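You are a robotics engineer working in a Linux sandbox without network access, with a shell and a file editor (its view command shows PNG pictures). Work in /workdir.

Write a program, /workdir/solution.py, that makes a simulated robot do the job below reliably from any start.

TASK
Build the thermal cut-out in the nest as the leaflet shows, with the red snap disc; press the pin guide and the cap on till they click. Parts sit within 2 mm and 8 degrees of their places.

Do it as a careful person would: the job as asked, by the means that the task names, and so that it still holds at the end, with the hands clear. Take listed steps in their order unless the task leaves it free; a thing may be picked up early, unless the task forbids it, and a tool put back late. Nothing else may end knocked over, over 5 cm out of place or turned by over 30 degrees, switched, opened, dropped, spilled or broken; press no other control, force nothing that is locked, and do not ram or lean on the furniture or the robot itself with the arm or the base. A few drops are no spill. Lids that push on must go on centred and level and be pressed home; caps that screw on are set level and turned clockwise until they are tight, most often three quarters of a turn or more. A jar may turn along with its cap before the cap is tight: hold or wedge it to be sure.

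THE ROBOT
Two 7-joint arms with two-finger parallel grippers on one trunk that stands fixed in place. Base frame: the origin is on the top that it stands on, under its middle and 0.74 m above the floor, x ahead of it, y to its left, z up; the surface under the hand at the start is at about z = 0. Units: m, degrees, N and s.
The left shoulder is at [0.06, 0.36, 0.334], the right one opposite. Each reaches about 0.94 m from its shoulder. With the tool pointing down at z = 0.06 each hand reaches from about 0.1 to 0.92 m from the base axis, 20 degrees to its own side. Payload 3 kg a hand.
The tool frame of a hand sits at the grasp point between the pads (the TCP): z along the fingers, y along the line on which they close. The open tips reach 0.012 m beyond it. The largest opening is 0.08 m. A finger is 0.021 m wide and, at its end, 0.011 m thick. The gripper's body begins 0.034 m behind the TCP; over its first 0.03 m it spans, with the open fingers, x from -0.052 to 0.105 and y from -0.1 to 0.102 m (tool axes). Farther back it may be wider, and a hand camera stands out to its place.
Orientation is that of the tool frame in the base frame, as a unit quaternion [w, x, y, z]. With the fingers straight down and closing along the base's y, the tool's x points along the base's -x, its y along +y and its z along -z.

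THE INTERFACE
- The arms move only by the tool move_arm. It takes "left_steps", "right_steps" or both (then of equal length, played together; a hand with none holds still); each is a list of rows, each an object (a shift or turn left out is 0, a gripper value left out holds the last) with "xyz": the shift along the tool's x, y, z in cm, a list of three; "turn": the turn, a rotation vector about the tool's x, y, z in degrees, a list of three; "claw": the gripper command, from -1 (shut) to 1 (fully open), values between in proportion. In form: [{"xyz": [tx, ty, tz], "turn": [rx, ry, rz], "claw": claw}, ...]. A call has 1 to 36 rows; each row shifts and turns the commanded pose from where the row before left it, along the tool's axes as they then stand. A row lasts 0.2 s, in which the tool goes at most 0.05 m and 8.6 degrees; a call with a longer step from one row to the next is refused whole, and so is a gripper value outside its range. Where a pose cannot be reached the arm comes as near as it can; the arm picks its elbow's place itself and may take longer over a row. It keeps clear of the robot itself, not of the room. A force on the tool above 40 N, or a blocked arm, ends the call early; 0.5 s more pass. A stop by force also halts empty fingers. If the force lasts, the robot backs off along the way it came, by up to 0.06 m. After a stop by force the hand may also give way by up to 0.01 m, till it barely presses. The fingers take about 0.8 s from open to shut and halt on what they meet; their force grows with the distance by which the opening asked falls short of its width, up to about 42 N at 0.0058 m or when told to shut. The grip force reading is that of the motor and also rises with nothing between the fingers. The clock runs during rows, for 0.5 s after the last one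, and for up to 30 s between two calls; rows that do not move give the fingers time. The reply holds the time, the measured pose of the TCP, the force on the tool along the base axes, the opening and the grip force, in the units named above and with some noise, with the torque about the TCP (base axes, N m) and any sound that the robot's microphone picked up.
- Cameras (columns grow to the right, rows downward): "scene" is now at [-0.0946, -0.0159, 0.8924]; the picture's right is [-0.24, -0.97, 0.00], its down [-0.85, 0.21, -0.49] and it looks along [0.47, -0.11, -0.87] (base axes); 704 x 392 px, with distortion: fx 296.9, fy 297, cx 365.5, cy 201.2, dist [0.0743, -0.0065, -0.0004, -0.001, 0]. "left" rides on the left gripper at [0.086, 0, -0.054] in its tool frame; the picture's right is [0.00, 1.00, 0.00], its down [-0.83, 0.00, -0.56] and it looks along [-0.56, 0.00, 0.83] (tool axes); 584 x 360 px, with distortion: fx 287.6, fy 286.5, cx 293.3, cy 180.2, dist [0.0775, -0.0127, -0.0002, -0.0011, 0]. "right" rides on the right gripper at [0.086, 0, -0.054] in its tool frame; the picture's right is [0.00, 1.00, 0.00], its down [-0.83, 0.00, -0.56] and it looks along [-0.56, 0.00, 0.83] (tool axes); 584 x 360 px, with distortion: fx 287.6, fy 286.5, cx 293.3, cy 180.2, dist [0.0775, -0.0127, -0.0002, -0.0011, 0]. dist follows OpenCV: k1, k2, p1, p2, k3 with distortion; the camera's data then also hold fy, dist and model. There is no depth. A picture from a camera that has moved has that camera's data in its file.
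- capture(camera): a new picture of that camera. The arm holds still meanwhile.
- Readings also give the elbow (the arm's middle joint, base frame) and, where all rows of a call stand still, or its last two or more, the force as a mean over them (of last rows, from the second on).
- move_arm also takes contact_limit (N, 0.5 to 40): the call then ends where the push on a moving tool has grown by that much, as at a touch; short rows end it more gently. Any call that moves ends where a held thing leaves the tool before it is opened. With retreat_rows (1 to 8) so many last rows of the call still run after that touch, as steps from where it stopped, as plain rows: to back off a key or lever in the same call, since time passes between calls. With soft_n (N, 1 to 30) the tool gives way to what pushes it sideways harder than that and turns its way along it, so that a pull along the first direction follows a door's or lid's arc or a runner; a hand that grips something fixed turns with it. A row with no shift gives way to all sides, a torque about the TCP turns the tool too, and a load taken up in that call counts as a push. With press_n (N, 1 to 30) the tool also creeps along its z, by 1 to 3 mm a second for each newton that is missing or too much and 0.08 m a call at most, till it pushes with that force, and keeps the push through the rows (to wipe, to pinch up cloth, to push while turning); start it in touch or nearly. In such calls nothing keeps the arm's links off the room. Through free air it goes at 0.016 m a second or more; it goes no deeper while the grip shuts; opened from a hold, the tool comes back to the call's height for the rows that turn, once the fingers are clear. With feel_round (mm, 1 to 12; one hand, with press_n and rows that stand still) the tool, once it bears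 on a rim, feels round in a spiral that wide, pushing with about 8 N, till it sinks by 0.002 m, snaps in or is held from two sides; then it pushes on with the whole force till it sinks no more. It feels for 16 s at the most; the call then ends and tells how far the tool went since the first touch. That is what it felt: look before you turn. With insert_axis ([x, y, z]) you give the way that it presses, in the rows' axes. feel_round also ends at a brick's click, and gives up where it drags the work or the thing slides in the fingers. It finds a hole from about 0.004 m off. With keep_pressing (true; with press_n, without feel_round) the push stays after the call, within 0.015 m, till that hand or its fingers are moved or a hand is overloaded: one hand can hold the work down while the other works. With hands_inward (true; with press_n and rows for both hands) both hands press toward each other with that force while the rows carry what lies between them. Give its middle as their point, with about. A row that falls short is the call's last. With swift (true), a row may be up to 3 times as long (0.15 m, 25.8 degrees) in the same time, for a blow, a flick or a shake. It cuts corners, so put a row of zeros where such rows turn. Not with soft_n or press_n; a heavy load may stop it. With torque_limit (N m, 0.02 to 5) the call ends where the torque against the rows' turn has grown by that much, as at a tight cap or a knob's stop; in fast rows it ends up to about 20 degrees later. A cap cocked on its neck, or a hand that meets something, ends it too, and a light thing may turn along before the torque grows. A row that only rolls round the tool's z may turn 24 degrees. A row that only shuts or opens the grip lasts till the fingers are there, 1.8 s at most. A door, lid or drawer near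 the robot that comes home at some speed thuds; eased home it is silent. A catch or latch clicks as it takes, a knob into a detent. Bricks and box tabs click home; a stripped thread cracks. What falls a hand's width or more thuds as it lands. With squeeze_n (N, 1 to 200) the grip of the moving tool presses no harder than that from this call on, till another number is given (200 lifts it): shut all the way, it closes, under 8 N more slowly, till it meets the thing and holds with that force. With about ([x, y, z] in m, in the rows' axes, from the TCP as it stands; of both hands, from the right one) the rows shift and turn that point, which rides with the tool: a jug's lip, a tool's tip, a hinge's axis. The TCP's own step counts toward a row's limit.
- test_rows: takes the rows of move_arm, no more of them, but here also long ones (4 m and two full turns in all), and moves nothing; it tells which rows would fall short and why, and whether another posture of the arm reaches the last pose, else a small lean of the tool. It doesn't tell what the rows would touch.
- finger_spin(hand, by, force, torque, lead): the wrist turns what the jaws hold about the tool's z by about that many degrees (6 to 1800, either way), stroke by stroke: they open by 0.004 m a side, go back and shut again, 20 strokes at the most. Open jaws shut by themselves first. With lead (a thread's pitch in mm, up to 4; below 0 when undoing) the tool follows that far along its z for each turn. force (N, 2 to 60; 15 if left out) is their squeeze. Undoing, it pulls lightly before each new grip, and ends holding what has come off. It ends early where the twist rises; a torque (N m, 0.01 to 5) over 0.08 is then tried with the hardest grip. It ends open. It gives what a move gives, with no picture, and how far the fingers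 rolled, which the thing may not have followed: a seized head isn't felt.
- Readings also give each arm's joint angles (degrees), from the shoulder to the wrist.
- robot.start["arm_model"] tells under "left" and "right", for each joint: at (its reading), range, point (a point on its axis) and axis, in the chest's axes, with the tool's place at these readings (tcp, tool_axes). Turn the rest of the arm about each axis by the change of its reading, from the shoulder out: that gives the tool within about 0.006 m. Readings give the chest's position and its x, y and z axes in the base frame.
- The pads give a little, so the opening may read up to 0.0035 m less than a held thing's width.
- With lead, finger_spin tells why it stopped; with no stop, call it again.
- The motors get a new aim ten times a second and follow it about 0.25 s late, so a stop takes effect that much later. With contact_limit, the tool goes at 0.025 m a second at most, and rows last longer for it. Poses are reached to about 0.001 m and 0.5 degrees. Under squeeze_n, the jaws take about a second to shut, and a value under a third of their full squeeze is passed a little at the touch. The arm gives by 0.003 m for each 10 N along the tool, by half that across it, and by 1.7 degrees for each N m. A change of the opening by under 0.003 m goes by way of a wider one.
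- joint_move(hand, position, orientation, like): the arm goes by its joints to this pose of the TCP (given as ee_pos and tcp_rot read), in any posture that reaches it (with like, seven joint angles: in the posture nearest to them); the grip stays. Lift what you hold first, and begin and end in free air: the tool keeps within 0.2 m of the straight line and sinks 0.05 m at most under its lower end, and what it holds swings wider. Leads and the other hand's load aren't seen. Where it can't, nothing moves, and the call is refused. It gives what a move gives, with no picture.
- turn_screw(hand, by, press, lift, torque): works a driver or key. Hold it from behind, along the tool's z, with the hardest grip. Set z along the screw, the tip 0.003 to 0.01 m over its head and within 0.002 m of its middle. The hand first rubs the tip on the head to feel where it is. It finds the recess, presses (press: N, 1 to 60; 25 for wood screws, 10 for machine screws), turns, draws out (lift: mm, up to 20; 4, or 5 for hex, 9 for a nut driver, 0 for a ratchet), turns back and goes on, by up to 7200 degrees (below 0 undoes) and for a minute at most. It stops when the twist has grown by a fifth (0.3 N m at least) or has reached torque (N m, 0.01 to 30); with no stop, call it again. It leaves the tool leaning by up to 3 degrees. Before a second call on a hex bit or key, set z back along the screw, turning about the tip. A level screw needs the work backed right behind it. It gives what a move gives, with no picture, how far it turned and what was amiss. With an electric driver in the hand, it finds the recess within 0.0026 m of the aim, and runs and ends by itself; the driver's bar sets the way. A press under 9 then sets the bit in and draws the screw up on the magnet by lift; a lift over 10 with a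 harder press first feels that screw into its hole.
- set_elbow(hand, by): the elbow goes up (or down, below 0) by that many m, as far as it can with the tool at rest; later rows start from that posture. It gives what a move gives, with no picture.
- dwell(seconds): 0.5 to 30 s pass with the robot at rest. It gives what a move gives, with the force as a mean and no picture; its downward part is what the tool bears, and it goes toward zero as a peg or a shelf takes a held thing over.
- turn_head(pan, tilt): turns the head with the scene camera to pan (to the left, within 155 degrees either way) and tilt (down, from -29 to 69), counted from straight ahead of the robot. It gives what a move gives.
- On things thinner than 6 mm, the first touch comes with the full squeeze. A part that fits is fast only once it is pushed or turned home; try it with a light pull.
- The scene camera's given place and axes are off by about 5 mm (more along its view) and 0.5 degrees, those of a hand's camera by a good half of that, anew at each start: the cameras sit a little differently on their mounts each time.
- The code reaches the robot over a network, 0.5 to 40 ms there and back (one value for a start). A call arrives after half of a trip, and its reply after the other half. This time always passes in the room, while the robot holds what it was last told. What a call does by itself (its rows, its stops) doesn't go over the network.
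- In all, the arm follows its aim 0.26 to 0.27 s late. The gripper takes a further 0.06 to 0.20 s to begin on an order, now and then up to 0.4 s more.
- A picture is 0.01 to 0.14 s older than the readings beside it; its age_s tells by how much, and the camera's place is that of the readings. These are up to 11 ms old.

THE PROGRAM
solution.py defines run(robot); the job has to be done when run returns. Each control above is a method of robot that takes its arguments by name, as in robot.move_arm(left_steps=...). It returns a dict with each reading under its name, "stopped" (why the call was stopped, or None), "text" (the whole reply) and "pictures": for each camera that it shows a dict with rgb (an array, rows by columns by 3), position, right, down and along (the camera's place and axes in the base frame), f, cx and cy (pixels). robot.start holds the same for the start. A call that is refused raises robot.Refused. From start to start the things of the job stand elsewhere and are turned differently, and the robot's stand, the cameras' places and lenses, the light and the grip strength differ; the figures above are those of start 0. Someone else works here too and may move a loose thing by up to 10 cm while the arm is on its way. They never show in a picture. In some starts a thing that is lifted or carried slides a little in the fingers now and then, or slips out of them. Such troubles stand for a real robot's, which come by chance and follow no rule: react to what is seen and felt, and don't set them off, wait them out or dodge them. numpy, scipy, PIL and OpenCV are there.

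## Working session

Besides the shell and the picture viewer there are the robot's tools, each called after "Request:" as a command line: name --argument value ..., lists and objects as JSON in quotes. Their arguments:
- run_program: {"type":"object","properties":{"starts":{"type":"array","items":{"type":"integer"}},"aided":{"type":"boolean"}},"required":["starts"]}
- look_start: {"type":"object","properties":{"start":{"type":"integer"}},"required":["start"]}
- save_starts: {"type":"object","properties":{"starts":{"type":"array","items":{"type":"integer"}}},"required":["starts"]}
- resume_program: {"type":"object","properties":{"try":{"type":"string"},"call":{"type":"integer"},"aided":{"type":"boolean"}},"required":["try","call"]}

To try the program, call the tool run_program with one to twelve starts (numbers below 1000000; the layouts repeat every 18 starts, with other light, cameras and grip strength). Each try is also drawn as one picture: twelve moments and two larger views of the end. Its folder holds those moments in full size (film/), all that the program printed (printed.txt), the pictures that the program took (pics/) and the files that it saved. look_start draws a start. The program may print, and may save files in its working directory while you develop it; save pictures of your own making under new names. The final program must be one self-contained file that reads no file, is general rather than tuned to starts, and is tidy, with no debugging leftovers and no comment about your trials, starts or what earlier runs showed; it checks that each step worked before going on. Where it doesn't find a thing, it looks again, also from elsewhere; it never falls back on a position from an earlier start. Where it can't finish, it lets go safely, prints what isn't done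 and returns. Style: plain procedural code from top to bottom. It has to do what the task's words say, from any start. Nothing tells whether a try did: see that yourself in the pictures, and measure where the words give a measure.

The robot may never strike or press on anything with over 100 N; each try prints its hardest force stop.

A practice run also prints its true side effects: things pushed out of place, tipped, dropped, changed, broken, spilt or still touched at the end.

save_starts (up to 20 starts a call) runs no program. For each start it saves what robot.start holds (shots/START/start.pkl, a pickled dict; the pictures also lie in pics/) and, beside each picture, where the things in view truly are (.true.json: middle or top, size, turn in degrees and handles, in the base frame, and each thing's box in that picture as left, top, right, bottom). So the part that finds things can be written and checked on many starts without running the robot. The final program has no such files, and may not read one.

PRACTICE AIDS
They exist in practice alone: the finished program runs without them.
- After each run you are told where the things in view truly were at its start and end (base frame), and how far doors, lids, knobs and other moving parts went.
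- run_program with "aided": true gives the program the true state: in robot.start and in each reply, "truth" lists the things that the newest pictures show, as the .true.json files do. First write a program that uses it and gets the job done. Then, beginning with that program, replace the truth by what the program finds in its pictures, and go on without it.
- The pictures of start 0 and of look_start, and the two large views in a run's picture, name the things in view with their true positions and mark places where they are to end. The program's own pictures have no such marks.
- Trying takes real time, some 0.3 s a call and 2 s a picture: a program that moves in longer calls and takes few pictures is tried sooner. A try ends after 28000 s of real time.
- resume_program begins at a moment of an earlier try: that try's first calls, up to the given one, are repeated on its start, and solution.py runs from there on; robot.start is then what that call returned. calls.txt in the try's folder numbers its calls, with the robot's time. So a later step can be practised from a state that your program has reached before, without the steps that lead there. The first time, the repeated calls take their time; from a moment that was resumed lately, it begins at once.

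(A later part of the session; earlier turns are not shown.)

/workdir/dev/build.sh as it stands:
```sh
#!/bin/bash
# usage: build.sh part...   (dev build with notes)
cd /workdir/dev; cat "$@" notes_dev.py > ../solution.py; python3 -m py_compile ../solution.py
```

View /workdir/m1.png

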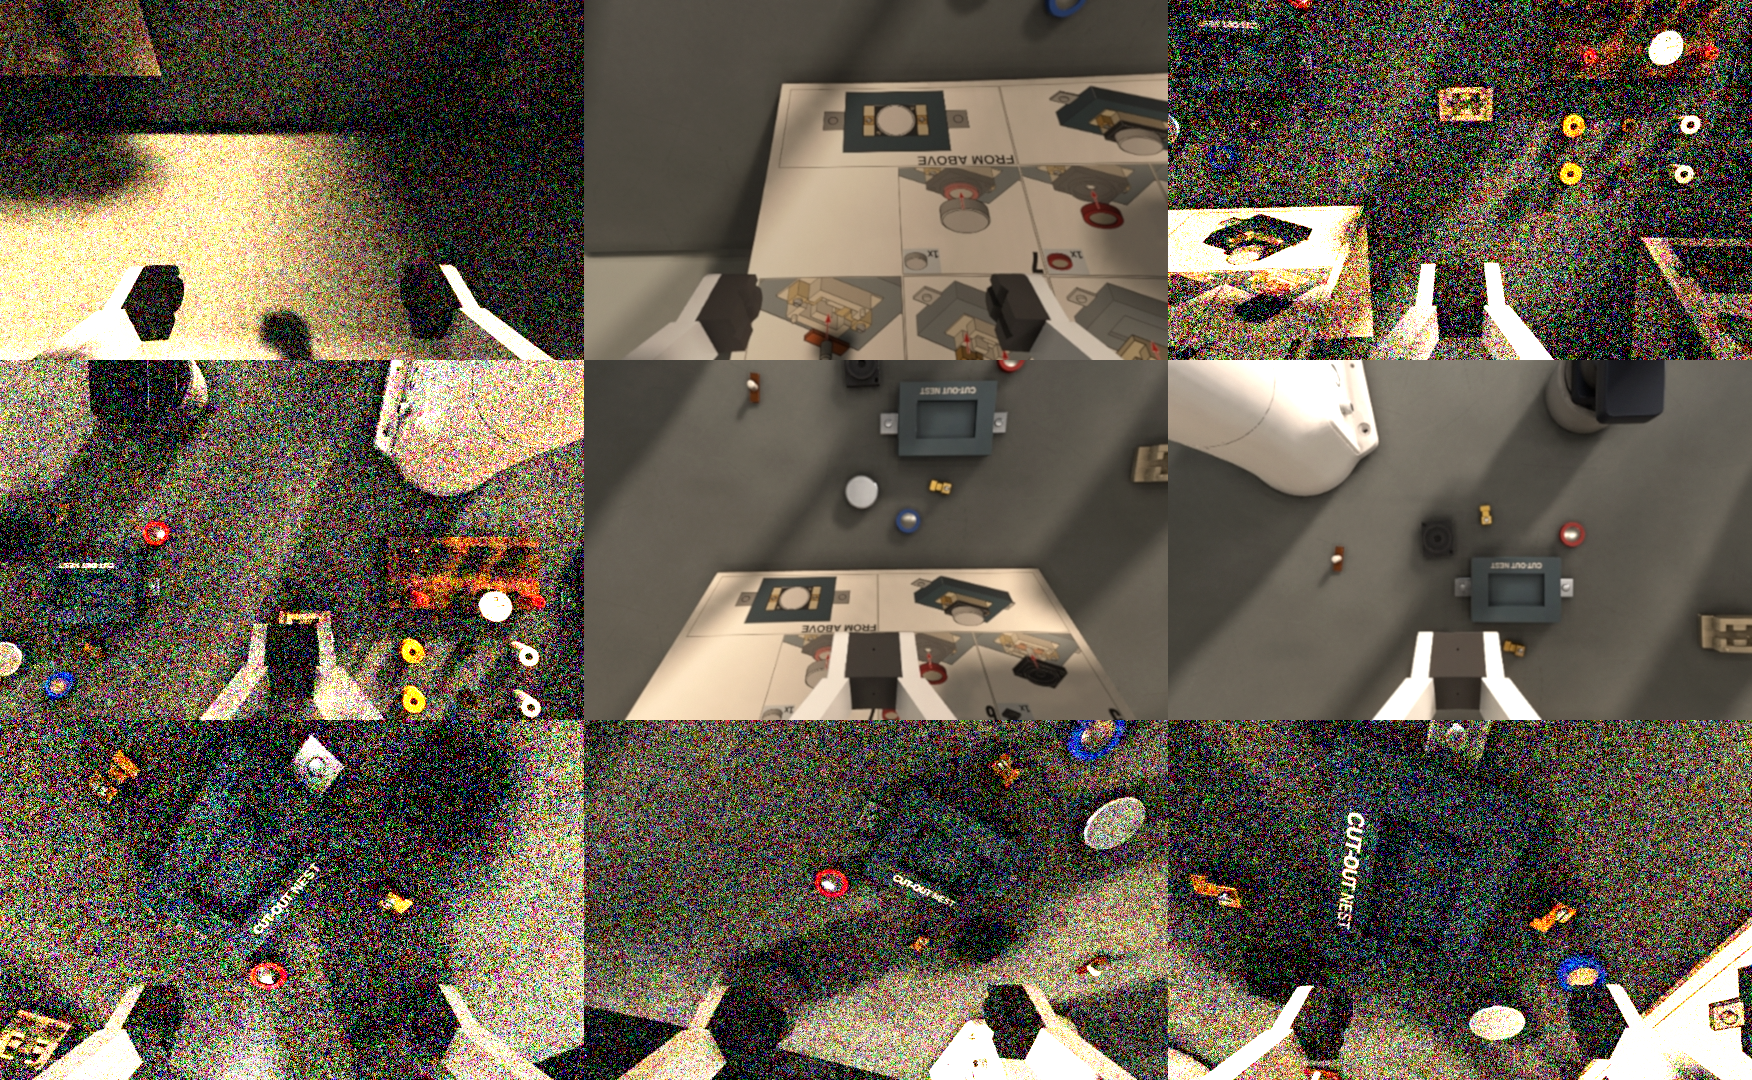

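```bash
cd /workdir && wc -l dev/p*.py dev/notes_dev.py && cat dev/b.sh && cat dev/p0_head.py dev/p1_vision.py
```

```text
  138 dev/p0_head.py
  191 dev/p1_vision.py
  236 dev/p2_find.py
  102 dev/p2b_fallen.py
  132 dev/p3_robot.py
   21 dev/p4_calib.py
  235 dev/p4_routes.py
  608 dev/p5_task.py
   57 dev/notes_dev.py
 1720 total
#!/bin/bash
/workdir/dev/build.sh p0_head.py p1_vision.py p2_find.py p2b_fallen.py p3_robot.py p4_routes.py p5_task.py
"""Assemble the thermal cut-out in its nest.

Order: ceramic body, two terminal blocks, contact bridge, pin guide, red snap disc, sensing cap.
Lengths are in mm and angles in degrees; a pose is a 4 x 4 matrix in the robot's base frame.
"""
import itertools

import cv2
import numpy as np
from scipy.spatial.transform import Rotation


# ---------------------------------------------------------------- geometry

def frame(position=(0, 0, 0), yaw=0.0):
    """A level pose."""
    return motion([*position, 0, 0, yaw])


def motion(step):
    """The pose given by a shift and a rotation vector."""
    pose = np.eye(4)
    pose[:3, :3] = Rotation.from_rotvec(step[3:6], degrees=True).as_matrix()
    pose[:3, 3] = step[:3]
    return pose


def difference(start, end):
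    """Shift and rotation vector from one pose to another, in the axes of the first."""
    step = invert(start) @ end
    return np.r_[step[:3, 3], Rotation.from_matrix(step[:3, :3]).as_rotvec(degrees=True)]


def invert(pose):
    return np.linalg.inv(pose)


def apply(pose, points):
    return np.asarray(points, float) @ pose[:3, :3].T + pose[:3, 3]


def shifted(pose, shift):
    """The pose moved along the base axes."""
    return frame(shift) @ pose


def yaw_of(pose):
    return np.degrees(np.arctan2(-pose[0, 1], pose[1, 1]))


def heading_of(pose):
    """The yaw of a pose that may be tipped, taken from the more level of its x and y axes."""
    return yaw_of(pose) if abs(pose[2, 1]) <= abs(pose[2, 0]) else yaw_of(pose @ frame(yaw=90)) - 90


def wrap(angle, period=360.0):
    return (angle + period / 2) % period - period / 2


def apart(pose, other):
    """Distance between two poses across the table."""
    return np.linalg.norm(pose[:2, 3] - other[:2, 3])


# ---------------------------------------------------------------- shapes of the parts

def box(x0, x1, y0, y1, z0, z1, solid=True):
    return solid, 'box', (min(x0, x1), max(x0, x1), min(y0, y1), max(y0, y1), z0, z1)


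def cylinder(x, y, radius, z0, z1, solid=True):
    return solid, 'cylinder', (x, y, radius, z0, z1)


def half_body(s):
    return [box(-22.9, 22.9, s * 13.1, s * 19.9, 6, 18), box(-6.8, 6.8, s * 5.9, s * 12.6, 6, 15.7),
            box(17.1, 22.9, s * 4.7, s * 13.1, 6, 18), box(-17.1, -22.9, s * 4.7, s * 13.1, 6, 18),
            cylinder(s * 18.5, s * 16.1, 1.9, 18, 20.5)]


SHAPES = {
    'nest': [box(-55, 55, -40, 40, 0, 21), box(-34.8, 34.8, -20.8, 20.8, 16, 21, False)],
    'body': [box(-33.9, 33.9, -19.9, 19.9, 0, 6)] + half_body(1) + half_body(-1),
    'terminal': [box(2.1, 11.9, -5.9, 5.9, 0, 12), box(-5, 2.1, -4, 4, 0, 8),
                 box(-11.8, -5, -5.9, 5.9, 0, 6), cylinder(7, 0, 3.4, 12, 14)],
    'bridge': [box(-15.9, 15.9, -4.9, 4.9, 0, 2.9), cylinder(0, 0, 3.9, 2.9, 12.8)],
    'guide': [box(-22.9, 22.9, -19.9, 19.9, 0, 8), cylinder(0, 0, 18.3, 8, 12.5),
              cylinder(0, 0, 15.5, 8, 12.5, False), cylinder(0, 0, 4.9, 0, 8, False),
              cylinder(18.5, 16.2, 2.6, 0, 8, False), cylinder(-18.5, -16.2, 2.6, 0, 8, False)],
    'disc': [cylinder(0, 0, 15, 0, 8), cylinder(0, 0, 10.4, 7, 8, False)],
    'cap': [cylinder(0, 0, 20.6, 0, 10.9), cylinder(0, 0, 19.2, 0, 12.1)],
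}
SHAPES['spare disc'] = SHAPES['disc']

# The turn after which a part looks the same again; 0 for a round one.
PERIOD = {'nest': 180, 'body': 180, 'terminal': 360, 'bridge': 180, 'guide': 180,
          'disc': 0, 'cap': 0, 'spare disc': 0}


def inside(shape, points):
    x, y, z = points[..., 0], points[..., 1], points[..., 2]
    result = np.zeros(x.shape, bool)
    for solid, form, d in shape:
        hit = (z > d[-2]) & (z < d[-1])
        if form == 'box':
            hit &= (x > d[0]) & (x < d[1]) & (y > d[2]) & (y < d[3])
        else:
            hit &= (x - d[0]) ** 2 + (y - d[1]) ** 2 < d[2] ** 2
        result = result | hit if solid else result & ~hit
    return result


def creases(shape):
    """Points about 1 mm apart on the sharp edges of a shape, with the edges' directions."""
    axes, rows = np.eye(3), []
    for _, form, d in shape:
        if form == 'cylinder':
            angle = np.linspace(0, 2 * np.pi, 2 * int(3.2 * d[2]), endpoint=False)
            out = np.c_[np.cos(angle), np.sin(angle), 0 * angle]
            for z in d[3:]:
                rows.append(np.c_[out * d[2] + [d[0], d[1], z], np.cross(axes[2], out), out, 0 * out + axes[2]])
            continue
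        limits = np.reshape(d, (3, 2))
        for a, b, c in ((0, 1, 2), (1, 2, 0), (2, 0, 1)):
            count = int(limits[a, 1] - limits[a, 0] - 1)
            for i, j in ((0, 0), (0, 1), (1, 0), (1, 1)):
                points = np.zeros((max(count, 0), 3))
                points[:, a] = limits[a].mean() + np.arange(len(points)) - (count - 1) / 2
                points[:, b], points[:, c] = limits[b, i], limits[c, j]
                rows.append(np.c_[points, np.tile(axes[[a, b, c]].ravel(), (len(points), 1))])
    rows = np.vstack(rows)
    filled = sum(inside(shape, rows[:, :3] + i * rows[:, 6:9] + j * rows[:, 9:]).astype(int)
                 for i in (-0.15, 0.15) for j in (-0.15, 0.15))
    return rows[filled % 2 == 1, :6]


EDGES = {kind: creases(shape) for kind, shape in SHAPES.items()}


# ---------------------------------------------------------------- pictures and edge fitting

def camera_pose(picture):
    pose = frame(1000 * np.asarray(picture['position']))
    pose[:3, :3] = Rotation.from_matrix(np.c_[picture['right'], picture['down'], picture['along']]).as_matrix()
    return pose


def make_view(picture, camera):
    """A picture together with its camera's pose and lens."""
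    return {'image': cv2.GaussianBlur(picture['rgb'].astype(np.float32), (0, 0), 0.7), 'camera': camera,
            'focal': np.array([picture['f'], picture.get('fy', picture['f'])]),
            'centre': np.array([picture['cx'], picture['cy']]),
            'distortion': picture.get('dist', np.zeros(5)), 'blockers': [], 'maps': {}}


def project(view, points, camera=None):
    local = apply(invert(view['camera'] if camera is None else camera), points)
    x, y = (np.clip(local[..., i] / np.maximum(local[..., 2], 1.0), -1.6, 1.6) for i in (0, 1))
    k1, k2, p1, p2, k3 = view['distortion']
    r2 = x * x + y * y
    gain = 1 + r2 * (k1 + r2 * (k2 + r2 * k3))
    bent = np.stack([x * gain + 2 * p1 * x * y + p2 * (r2 + 2 * x * x),
                     y * gain + p1 * (r2 + 2 * y * y) + 2 * p2 * x * y], -1)
    return bent * view['focal'] + view['centre']


def in_picture(view, pixels, border=4):
    size = np.array(view['image'].shape[1::-1])
    return ((pixels >= border) & (pixels < size - 1 - border)).all(-1)


def sample(image, pixels):
    """Interpolated values of an image at a two-dimensional array of places."""
    pixels = pixels.astype(np.float32)
    return cv2.remap(image, pixels[..., 0], pixels[..., 1], cv2.INTER_LINEAR, borderMode=cv2.BORDER_REPLICATE)


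def hidden(view, points, blockers):
    """Which points have one of the (shape, pose) pairs between them and the camera."""
    rays = view['camera'][:3, 3] - points
    rays /= np.linalg.norm(rays, axis=1)[:, None]
    result = np.zeros(len(points), bool)
    for shape, pose in blockers:
        back = invert(pose)
        steps = np.r_[np.arange(0.5, 12, 0.8), np.arange(12, 64, 2.0)]
        result |= inside(shape, apply(back, points)[:, None] + (rays @ pose[:3, :3])[:, None] * steps[:, None]).any(1)
    return result


def behind_fingers(view, points):
    """Which points the camera cannot see because of its own hand's fingers."""
    eye = apply(invert(view['tool']), view['camera'][:3, 3])
    rays = apply(invert(view['tool']), points) - eye
    rays[np.abs(rays) < 1e-6] = 1e-6
    result = np.zeros(points.shape[:-1], bool)
    for low, high in view['fingers']:
        a, b = (low - eye) / rays, (high - eye) / rays
        enter, leave = np.minimum(a, b).max(-1), np.maximum(a, b).min(-1)
        result |= (enter < leave) & (enter < 1)
    return result


def visible_edges(view, kind, pose, stride=1):
    """The visible edge points of a part (in its own frame), their pixels and the edges' normals there."""
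    edges = EDGES[kind][::stride]
    points = apply(pose, edges[:, :3])
    pixels = project(view, points)
    keep = in_picture(view, pixels) & ~behind_fingers(view, points)
    keep[keep] = ~hidden(view, points[keep], [(SHAPES[kind], pose)] + view['blockers'])
    edges, pixels = edges[keep], pixels[keep]
    along = project(view, apply(pose, edges[:, :3] + 0.1 * edges[:, 3:])) - pixels
    along /= np.linalg.norm(along, axis=1)[:, None] + 1e-9
    return edges[:, :3], pixels, np.c_[-along[:, 1], along[:, 0]]


def millimetres_per_pixel(view, pose):
    return np.linalg.norm(view['camera'][:3, 3] - pose[:3, 3]) / view['focal'][0]


def edge_maps(view, blur):
    """How clearly each pixel lies on an edge, for eight directions of the edge's normal."""
    if blur not in view['maps']:
        image = np.log(view['image'] + 20)
        if blur > 1:
            image = cv2.GaussianBlur(image, (0, 0), 0.5 * blur)
        gx, gy = (cv2.Sobel(image, cv2.CV_32F, *order) * blur / 8 for order in ((1, 0), (0, 1)))
        xx, xy, yy = (gx * gx).sum(2), (gx * gy).sum(2), (gy * gy).sum(2)
        across = [np.sqrt(np.maximum(np.cos(a) ** 2 * xx + np.sin(2 * a) * xy + np.sin(a) ** 2 * yy, 0))
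                  for a in np.arange(8) * np.pi / 8]
        across = np.array(across, np.float32)
        strength = np.maximum(across - np.roll(across, 4, axis=0), 0)
        view['maps'][blur] = strength / (strength + 0.06)
    return view['maps'][blur]


def search(view, kind, pose, reach, turn, keep=3):
    """The best matches for a part within a reach and a turn of the given pose, on a grid."""
    scale = millimetres_per_pixel(view, pose)
    blur = int(np.clip(round(1.0 / scale), 1, 3))
    maps, step = edge_maps(view, blur), scale * blur
    line = np.arange(-np.ceil(reach / step), np.ceil(reach / step) + 1) * step
    shifts = np.stack(np.meshgrid(line, line), -1).reshape(-1, 2)
    radius = np.linalg.norm(EDGES[kind][:, :2], axis=1).max()
    turn = min(turn, PERIOD[kind] / 2)
    yaws = np.linspace(-turn, turn, 1 + 2 * int(np.ceil(np.radians(turn) * radius / (1.6 * step))))
    found = []
    for yaw in yaws:
        turned = pose @ frame(yaw=yaw)
        points, pixels, normals = visible_edges(view, kind, turned, 1 + len(EDGES[kind]) // 320)
        if len(points) < 15:
            continue
        points = apply(turned, points)
        slope = np.stack([project(view, points + axis) - pixels for axis in np.eye(3)[:2]])
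        places = np.rint(pixels + np.tensordot(shifts, slope, 1)).astype(int)
        direction = np.rint(np.arctan2(normals[:, 1], normals[:, 0]) / (np.pi / 8)).astype(int) % 8
        scores = maps[direction, places[..., 1].clip(0, maps.shape[1] - 1),
                      places[..., 0].clip(0, maps.shape[2] - 1)].mean(1)
        found.append((scores.max(), yaw, shifted(turned, [*shifts[scores.argmax()], 0])))
    best = []
    for score, yaw, candidate in sorted(found, key=lambda f: -f[0]):
        if len(best) < keep and score > 0.7 * max(f[0] for f in found) and all(abs(wrap(yaw - other, PERIOD[kind])) > 20 for other, _ in best):
            best.append((yaw, candidate))
    return [candidate for _, candidate in best]


def match_edges(view, kind, pose, reach):
    """Pairs the model's visible edge points with the picture's edges within a reach in pixels."""
    points, pixels, normals = visible_edges(view, kind, pose)
    if len(points) == 0:
        return points, pixels, normals, np.zeros(0), np.zeros(0)
    steps = np.arange(-reach - 1, reach + 1.01, 0.25)
    lines = pixels[:, None] + steps[:, None] * normals[:, None]
    along = np.c_[normals[:, 1], -normals[:, 0]][:, None]
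    profiles = [sample(view['image'], lines + k * along) for k in (-1, 0, 1)]
    profile = sum(profiles) / 3
    slope = np.linalg.norm(profile[:, 6:] - profile[:, :-6], axis=2)
    sideways = np.linalg.norm(profiles[2] - profiles[0], axis=2)[:, 3:-3]
    contrast = np.maximum(slope - 0.5 * sideways, 0) / (profile[:, 3:-3].mean(2) + 20)
    peaks = (slope[:, 1:-1] >= slope[:, :-2]) & (slope[:, 1:-1] > slope[:, 2:])
    merit = peaks * np.sqrt(contrast[:, 1:-1]) * np.exp(-0.5 * (steps[4:-4] / (0.6 * reach)) ** 2)
    row, best = np.arange(len(points)), merit.argmax(1) + 1
    before, peak, after = slope[row, best - 1], slope[row, best], slope[row, best + 1]
    offset = steps[best + 3] + 0.25 * np.clip((before - after) / (2 * (before - 2 * peak + after) - 1e-9), -0.5, 0.5)
    weight = (merit.max(1) > 0) * contrast[row, best] ** 2 / (contrast[row, best] ** 2 + 0.08 ** 2)
    return points, pixels + offset[:, None] * normals, normals, weight, offset


def robust_step(residuals, weights, sigmas, so_far, width):
    """One Gauss-Newton step that discounts outliers; sigmas tell how far each unknown may be from its start."""
    size = len(sigmas)
    base = residuals(np.zeros(size))
    slope = np.stack([(residuals(0.01 * axis) - base) / 0.01 for axis in np.eye(size)], 1)
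    prior, step = np.diag(1 / np.square(sigmas)), np.zeros(size)
    for _ in range(6):
        trust = weights / (1 + ((base + slope @ step) / width) ** 2)
        step = -np.linalg.solve(slope.T @ (slope * trust[:, None]) + prior, slope.T @ (trust * base) + prior @ so_far)
    return step


def edge_score(view, kind, pose):
    """The share of a part's visible edges that the picture bears out at this pose."""
    _, _, _, weight, offset = match_edges(view, kind, pose, 2)
    return float(np.sum(weight * np.exp(-0.5 * (offset / 0.8) ** 2)) / max(len(weight), 30))


def refine(view, kind, pose, sigmas=None, reaches=(4, 3, 2, 2)):
    """Fits a part's pose to the picture's edges. By default the part stays level at its height."""
    if sigmas is None:
        sigmas = (20, 20, 0, 0, 0, 20 if PERIOD[kind] else 0)
    free = np.eye(6)[np.flatnonzero(sigmas)]
    total = np.zeros(len(free))
    for reach in reaches:
        points, targets, normals, weights, _ = match_edges(view, kind, pose, reach)
        if weights.sum() < 5:
            break

        def residuals(step):
            return ((project(view, apply(pose @ motion(step @ free), points)) - targets) * normals).sum(1)

        step = robust_step(residuals, weights, free @ sigmas, total, 0.25 * reach)
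        pose, total = pose @ motion(step @ free), total + step
    return pose, edge_score(view, kind, pose)


def locate(view, kind, pose, reach, turn):
    """Pose and score of the best fit of a level part near the given pose."""
    fits = [refine(view, kind, start) for start in search(view, kind, pose, reach, turn)]
    return max(fits, key=lambda fit: fit[1], default=(pose, 0.0))
```

```bash
cd /workdir && cat dev/p2_find.py dev/p2b_fallen.py
```

```text
# ---------------------------------------------------------------- finding things on the table

CELL = 2.0
GRID = np.stack(np.meshgrid(np.arange(-40, 640, CELL), np.arange(-520, 620, CELL), indexing='ij'), -1)
ARM_FEET = {'left': np.array([60.0, 360.0]), 'right': np.array([60.0, -360.0])}
LEAFLET_WIDTH, LEAFLET_HEIGHT, LEAFLET_LEAN = 420.0, 265.0, 0.36


def ring(radius, z, count=12):
    angle = np.arange(count) * 2 * np.pi / count
    return np.c_[radius * np.cos(angle), radius * np.sin(angle), np.full(count, float(z))]


# Points on the upper faces where a part shows its own colour.
COLOUR_SPOTS = {
    'nest': [(x, y, 21) for x in (-45, 45) for y in (-25, 0, 25)],
    'body': [(x, y, 18) for x in (-10, 0, 10) for y in (-16.5, 16.5)],
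    'terminal': [(-8.5, -3, 6), (-8.5, 0, 6), (-8.5, 3, 6), (-3, 0, 8), (4, -4, 12), (4, 4, 12), (10, -4, 12), (10, 4, 12)],
    'bridge': [(x, y, 2.9) for x in (-13, -10, 10, 13) for y in (-2, 2)],
    'guide': [(x, y, 8) for x in (-20, 20) for y in (-8, 8)] + list(ring(10, 8, 4)),
    'disc': ring(12.7, 8), 'spare disc': ring(12.7, 8), 'cap': ring(12, 12.1),
}


def tints(image):
    """Red over green, green over blue and brightness, each as a logarithm."""
    level = np.log(image + 8)
    return np.stack([level[..., 0] - level[..., 1], level[..., 1] - level[..., 2], level.mean(-1)], -1)


def has_colour(kind, tint):
    """Whether tints, taken relative to the table's, suit a kind of part."""
    red, yellow, light = np.moveaxis(tint, -1, 0)
    if kind == 'nest':
        return (red + yellow < -0.09) & (red + yellow > -0.5)
    if kind == 'body':
        return (light > 0.1) & (red + yellow > 0.07) & (red + yellow < 0.45)
    if kind == 'terminal':
        return (yellow > 0.2) & (red < 0.62 * yellow)
    if kind == 'bridge':
        return (yellow > 0.2) & (red > 0.5 * yellow) & (red < 1.6 * yellow)
    if kind == 'disc':
        return (red > 0.35) & (yellow < 0.45 * red)
    if kind == 'spare disc':
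        return (red < -0.1) & (yellow < -0.25)
    grey = (np.abs(red) < 0.15) & (np.abs(yellow) < 0.15)
    return grey & (light < -0.15 if kind == 'guide' else light > -0.25)


def flatten(view, z):
    """The picture laid onto the table's grid at a height, and the cells that it covers."""
    points = np.concatenate([GRID, np.full(GRID.shape[:2] + (1,), float(z))], -1)
    pixels = project(view, points)
    return sample(view['image'], pixels), in_picture(view, pixels, 1) & ~behind_fingers(view, points)


def table_tint(views):
    """The table's tints as one camera sees them."""
    cells = []
    for view in views:
        image, covered = flatten(view, 0)
        cells.append(tints(image[covered & (GRID[..., 0] < 420) & (np.abs(GRID[..., 1]) < 300)]))
    return np.median(np.vstack(cells), 0)


def find_leaflet(views):
    """Pose of the middle of the leaflet's front foot, the long bright step across the table; None if unseen."""
    steps = np.zeros(GRID.shape[:2], np.float32)
    for view in views:
        image, covered = flatten(view, 0)
        light = cv2.blur(tints(image)[..., 2], (3, 3))
        step = np.roll(light, -3, 0) - np.roll(light, 3, 0)
        valid = np.roll(covered, -4, 0) & np.roll(covered, 4, 0) & (GRID[..., 0] > 300) & (GRID[..., 0] < 625)
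        steps = np.maximum(steps, valid * np.clip(step / 0.3, 0, 1))
    steps = cv2.blur(steps.astype(np.float32), (1, 3))
    best = (0.55, None)
    for yaw in np.arange(-25, 25.1, 1.0):
        turned = apply(frame(yaw=yaw), np.dstack([GRID, 0 * steps]))[..., :2]
        cells = (turned - GRID[0, 0]) / CELL
        lines = cv2.remap(steps, *np.moveaxis(cells[..., ::-1].astype(np.float32), -1, 0), cv2.INTER_LINEAR)
        lines = cv2.blur(lines, (int(LEAFLET_WIDTH / CELL), 1), borderType=cv2.BORDER_CONSTANT)
        peak = np.unravel_index(lines.argmax(), lines.shape)
        if lines[peak] > best[0]:
            best = (lines[peak], frame([*turned[peak], 0], yaw))
    return best[1]


def covered_by_fixtures(view, leaflet, points):
    """Which points on the table lie behind the leaflet, an arm's foot or the mast, seen from the camera."""
    eye = view['camera'][:3, 3]
    result = np.zeros(points.shape[:-1], bool)
    for (x, y), radius, height in [(foot, 72, 330) for foot in ARM_FEET.values()] + [((0, 0), 42, 110)]:
        for z in np.arange(0, min(height, eye[2] - 20), 30.0):
            crossing = points[..., :2] + (eye[:2] - points[..., :2]) * z / eye[2]
            result |= np.linalg.norm(crossing - (x, y), axis=-1) < radius
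    if leaflet is not None:
        eye, local = apply(invert(leaflet), eye), apply(invert(leaflet), points)
        depth, eye_depth = local[..., 0] - LEAFLET_LEAN * local[..., 2], eye[0] - LEAFLET_LEAN * eye[2]
        share = np.clip(depth / np.maximum(depth - eye_depth, 1e-6), 0, 1)
        across = local[..., 1] + share * (eye[1] - local[..., 1])
        result |= (depth > -4) & (np.abs(across) < LEAFLET_WIDTH / 2 + 8)
    return result


def roundness(image, radius):
    """For each cell of a flattened picture, how clearly a circle of this radius lies around it."""
    level = np.log(image.mean(2) + 20)
    gx, gy = cv2.Sobel(level, cv2.CV_32F, 0, 1) / 8, cv2.Sobel(level, cv2.CV_32F, 1, 0) / 8
    total = np.zeros(level.shape, np.float32)
    for x, y, _ in ring(1.0, 0, 32):
        strength = np.maximum(np.abs(gx * x + gy * y) - np.abs(gy * x - gx * y), 0)
        shift = -int(round(x * radius / CELL)), -int(round(y * radius / CELL))
        total += np.roll(strength / (strength + 0.03), shift, (0, 1))
    return total / 32


def likely_places(view, kind, image, allowed):
    """Places on the table where the colours, or the round outline, suggest a part of this kind."""
    tint = tints(image) - view['table']
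    if kind == 'guide':
        tint[..., 2] = np.log((image.mean(2) + 8) / (cv2.medianBlur(image.mean(2).astype(np.uint8), 45) + 8.0))
    mask = has_colour(kind, tint).astype(np.float32)
    size = {'nest': 80, 'body': 40, 'guide': 40, 'cap': 30, 'disc': 28, 'spare disc': 28}.get(kind, 20)
    inner = cv2.GaussianBlur(mask, (0, 0), 0.35 * size / CELL)
    if kind == 'cap':
        merit = (roundness(image, 20.4) - 0.2) * (inner > 0.7)
    else:
        merit = inner - cv2.GaussianBlur(mask, (0, 0), size / CELL)
    width = int(size / CELL) | 1
    peaks = allowed & (merit > 0.1) & (merit >= cv2.dilate(merit, np.ones((width, width))))
    if kind in ('terminal', 'bridge'):
        warm = (tint[..., 0] + tint[..., 1] > 0.35).astype(np.float32)
        peaks &= cv2.blur(warm, (21, 21)) < 0.4
    return GRID[peaks][np.argsort(-merit[peaks])][:6 if kind in ('terminal', 'bridge') else 3]


def colour_score(view, kind, pose):
    """The share of a part's visible colour spots that have its colour."""
    spots = apply(pose, COLOUR_SPOTS[kind])
    pixels = project(view, spots)
    seen = in_picture(view, pixels, 1) & ~behind_fingers(view, spots)
    seen &= ~hidden(view, spots + pose[:3, 2] * 0.3, [(SHAPES[kind], pose)] + view['blockers'])
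    colours = sample(view['image'], pixels[None])[0][seen]
    fits = has_colour(kind, tints(colours) - view['table'])
    if kind == 'body' or kind in ('terminal', 'bridge') and fits.any():
        fits |= colours.max(1) > 235
    return float(fits.mean()) if seen.any() else 0.0


def alone_score(view, kind, pose):
    """The share of a line round the part's outline in the picture that shows bare table."""
    outline = cv2.convexHull(project(view, apply(pose, EDGES[kind][:, :3])).astype(np.float32))[:, 0]
    scale = millimetres_per_pixel(view, pose)
    corner = np.floor(outline.min(0) - 10 / scale - 4)
    mask = np.full(np.ceil(outline.max(0) + 10 / scale + 4 - corner).astype(int)[::-1], 1, np.uint8)
    cv2.fillConvexPoly(mask, np.rint(outline - corner).astype(np.int32), 0)
    distance = cv2.distanceTransform(mask, cv2.DIST_L2, 3)
    pixels = np.argwhere(np.abs(distance - 2 / scale - 1.5) < 0.6)[:, ::-1] + corner
    tint = tints(sample(view['image'], pixels[None])[0]) - view['table']
    return float(np.mean((tint[:, 0] < 0.14) & (tint[:, 1] < 0.18)))


def plain_score(view, pose):
    """The share of the cap's face that is free of edges."""
    spots = apply(pose, np.vstack([ring(radius, 12.1, 3 * radius) for radius in (4, 8, 12, 15)]))
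    edges = sample(edge_maps(view, 1).max(0), project(view, spots)[None])
    return float(np.mean(edges < 0.4))


def dome_evidence(view, pose):
    """Above 0 if the red disc has its metal dome on the side that this pose says; its other face is red all over."""
    middle = apply(pose, [[(0, 0, 4)]])
    red = has_colour('disc', tints(sample(view['image'], project(view, middle))) - view['table']).item()
    return pose[:3, 2] @ (view['camera'][:3, 3] - middle.ravel()) * (-1 if red else 1)


def credibility(view, kind, pose, score):
    """The edge score of a part on the table, lessened where colours or surroundings don't suit it."""
    if kind == 'disc' and dome_evidence(view, pose) < 0:
        return 0.0
    score *= min(1.0, 0.25 + colour_score(view, kind, pose)) * min(1.0, 0.15 + alone_score(view, kind, pose))
    return score * plain_score(view, pose) if kind == 'cap' else score


def find_parts(view, kinds, leaflet, near=None, reach=None):
    """The upright parts of these kinds that a picture shows on the table, as (kind, pose, score)."""
    image, covered = flatten(view, 9)
    allowed = cv2.erode(covered.astype(np.uint8), np.ones((11, 11))) > 0
    allowed &= ~covered_by_fixtures(view, leaflet, np.dstack([GRID, 0 * allowed]))
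    if near is not None:
        allowed &= np.linalg.norm(GRID - near[:2, 3], axis=-1) < reach
    found = []
    for kind in kinds:
        for place in likely_places(view, kind, image, allowed):
            pose, score = locate(view, kind, frame([*place, 0]), 24 if kind in ('nest', 'body') else 11, 180)
            whole = in_picture(view, project(view, apply(pose, EDGES[kind][:, :3]))).mean()
            score = credibility(view, kind, pose, score)
            if score > 0.3 and whole > 0.85:
                found.append((kind, pose, score))
    return found


def merge_sightings(sightings, views, leaflet):
    """One entry for each thing, the most credible first. Pictures that should show it and don't count against it."""
    things = []
    for kind, pose, score in sorted(sightings, key=lambda s: -s[2]):
        same = [t for t in things if t['kind'] == kind and apart(t['pose'], pose) < 14]
        if same:
            same[0]['scores'].append(score)
        else:
            things.append({'kind': kind, 'pose': pose, 'scores': [score]})
    for thing in things:
        around = apply(thing['pose'], ring(60 if thing['kind'] == 'nest' else 25, 9))
        chances = sum(bool((in_picture(view, project(view, around)) & ~behind_fingers(view, around)
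                            & ~covered_by_fixtures(view, leaflet, around)).all()) for view in views)
        thing['credit'] = (sum(thing['scores']) + 0.4) / (max(chances, len(thing['scores'])) + 1)
    return sorted(things, key=lambda t: -t['credit'])


def find_clutter(views, leaflet, things):
    """Table cells that hold coloured things which are no parts of this job."""
    coloured, plain = np.zeros((2,) + GRID.shape[:2], bool)
    for view in views:
        image, covered = flatten(view, 10)
        covered &= ~covered_by_fixtures(view, leaflet, np.dstack([GRID, 0 * covered]))
        tint = tints(image) - view['table']
        strong = cv2.morphologyEx((tint[..., 0] + tint[..., 1] > 0.4).astype(np.uint8), cv2.MORPH_OPEN, np.ones((3, 3)))
        coloured |= covered & (strong > 0)
        plain |= covered & (cv2.dilate(strong, np.ones((9, 9))) == 0)
    cells = GRID[::2, ::2][(coloured & ~plain)[::2, ::2]]
    for thing in things:
        radius = np.linalg.norm(EDGES[thing['kind']][:, :2], axis=1).max()
        cells = cells[np.linalg.norm(cells - thing['pose'][:2, 3], axis=1) > radius + 16]
    return cells



# ---------------------------------------------------------------- finding a part that has fallen

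TIPS_OVER = ('terminal', 'bridge', 'disc')
CHANCE = np.random.default_rng(0)


def filling(kind):
    """Points spread through the solid of a part."""
    points = CHANCE.uniform(EDGES[kind][:, :3].min(0), EDGES[kind][:, :3].max(0), (20000, 3))
    return points[inside(SHAPES[kind], points)]


FILLING = {kind: filling(kind) for kind in SHAPES}
MIDDLE = {kind: points.mean(0).round() for kind, points in FILLING.items()}


def relief(things):
    """The height of each of the table's cells with these things standing on it."""
    heights = np.zeros(GRID.shape[:2])
    for thing in things:
        near = np.linalg.norm(GRID - thing['pose'][:2, 3], axis=-1) < 70
        for z in np.arange(1.0, 60.0):
            points = apply(invert(thing['pose']), np.c_[GRID[near], np.full(near.sum(), z - 0.5)])
            heights[near] = np.maximum(heights[near], z * inside(SHAPES[thing['kind']], points))
    return heights


def turn_points(turns, points):
    """The points under each of many rotations."""
    return np.swapaxes(turns @ points.T, 1, 2)


def jolted(turns, sizes):
    """The rotations, each turned further at random by about these angles round the base axes."""
    return Rotation.from_rotvec(CHANCE.normal(size=(len(turns), 3)) * sizes, degrees=True).as_matrix() @ turns


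def resting_heights(kind, places, turns, heights):
    """How high a part's middle lies over each place when the part, turned thus, touches the relief."""
    edges = EDGES[kind][::3, :3]
    points = turn_points(turns, (edges if kind in TIPS_OVER else edges[edges[:, 2] < 1]) - MIDDLE[kind])
    cells = np.rint((points[..., :2] + places[:, None] - GRID[0, 0]) / CELL).astype(int)
    cells = cells.clip(0, np.array(heights.shape) - 1)
    return (heights[cells[..., 0], cells[..., 1]] - points[..., 2]).max(1)


def lay_down(kind, places, heights):
    """Rotations in which a part could lie at these places: it tilts till its middle is as low as can be."""
    rolls = CHANCE.choice((0, 0, 90, -90, 180) if kind in TIPS_OVER else (0,), len(places))
    turns = Rotation.from_euler('xz', np.c_[rolls, CHANCE.uniform(0, 360, len(places))], degrees=True).as_matrix()
    lowest = resting_heights(kind, places, turns, heights)
    for size in np.geomspace(15, 2, 30):
        tilted = jolted(turns, (size, size, 0))
        height = resting_heights(kind, places, tilted, heights)
        turns[height < lowest], lowest = tilted[height < lowest], np.minimum(height, lowest)
    return turns


def pixel_indices(view, points):
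    """Row and column of each point, kept within the picture."""
    pixels = np.rint(project(view, points)).astype(int).clip(0, np.array(view['image'].shape[1::-1]) - 1)
    return pixels[..., 1], pixels[..., 0]


def rough_fits(view, mask, kind, middles, turns, blur):
    """For many poses of a part, how well its edges meet the picture's and how much of it lies on its own colour."""
    edges = EDGES[kind][::1 + len(EDGES[kind]) // 130]
    rays = np.einsum('nji,nj->ni', turns, view['camera'][:3, 3] - middles)
    rays /= np.linalg.norm(rays, axis=1)[:, None]
    seen = ~np.any([inside(SHAPES[kind], edges[:, :3] + step * rays[:, None]) for step in (0.7, 4, 9)], 0)
    points = middles[:, None] + turn_points(turns, edges[:, :3] - MIDDLE[kind])
    along = project(view, points + turn_points(turns, edges[:, 3:])) - project(view, points)
    direction = np.rint(np.arctan2(along[..., 0], -along[..., 1]) / (np.pi / 8)).astype(int) % 8
    strength = edge_maps(view, blur)[(direction, *pixel_indices(view, points))]
    colour = mask[pixel_indices(view, middles[:, None] + turn_points(turns, FILLING[kind][:60] - MIDDLE[kind]))]
    return (strength * seen).sum(1) / seen.sum(1), colour.mean(1)


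def find_fallen(views, kind, spot, things):
    """Pose and score of a part that lies anyhow near a spot, on the table or on one of the things.
    Many poses in which it could have come to rest are tried, and the best of them are varied in ever smaller steps."""
    heights = relief(things)
    masks = [has_colour(kind, tints(view['image']) - view['table']).astype(np.float32) for view in views]
    near = np.linalg.norm(GRID - spot, axis=-1) < 95
    middles = np.c_[GRID[near], cv2.blur(heights, (7, 7))[near] + MIDDLE[kind][2]]
    odds = np.mean([cv2.blur(mask, (15, 15))[pixel_indices(view, middles)] for view, mask in zip(views, masks)], 0) ** 4
    places = CHANCE.choice(GRID[near], 6000, p=(odds + 1e-6) / (odds + 1e-6).sum())
    turns = lay_down(kind, places, heights)
    for blur, size in ((4, 2.0), (3, 1.5), (3, 1.0), (2, 0.7), (2, 0.5), (1, 0.3), (1, 0)):
        middles = np.c_[places, resting_heights(kind, places, turns, heights)]
        edge, colour = np.mean([rough_fits(view, mask, kind, middles, turns, blur) for view, mask in zip(views, masks)], 0)
        scores = edge * (0.2 + 0.8 * colour)
        best = np.repeat(np.argsort(-scores)[:100], 20)
        places = places[best] + CHANCE.normal(size=(len(best), 2)) * size
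        turns = jolted(turns[best], 4 * size)
    pose = frame(middles[best[0]] - turns[0] @ MIDDLE[kind])
    pose[:3, :3] = turns[0]
    if kind == 'disc' and sum(dome_evidence(view, pose) for view in views) < 0:
        pose = pose @ motion([0, 0, 8, 180, 0, 0])
    return pose, np.median([edge_score(view, kind, pose) for view in views]) * min(1.0, 0.4 + colour[best[0]])
```

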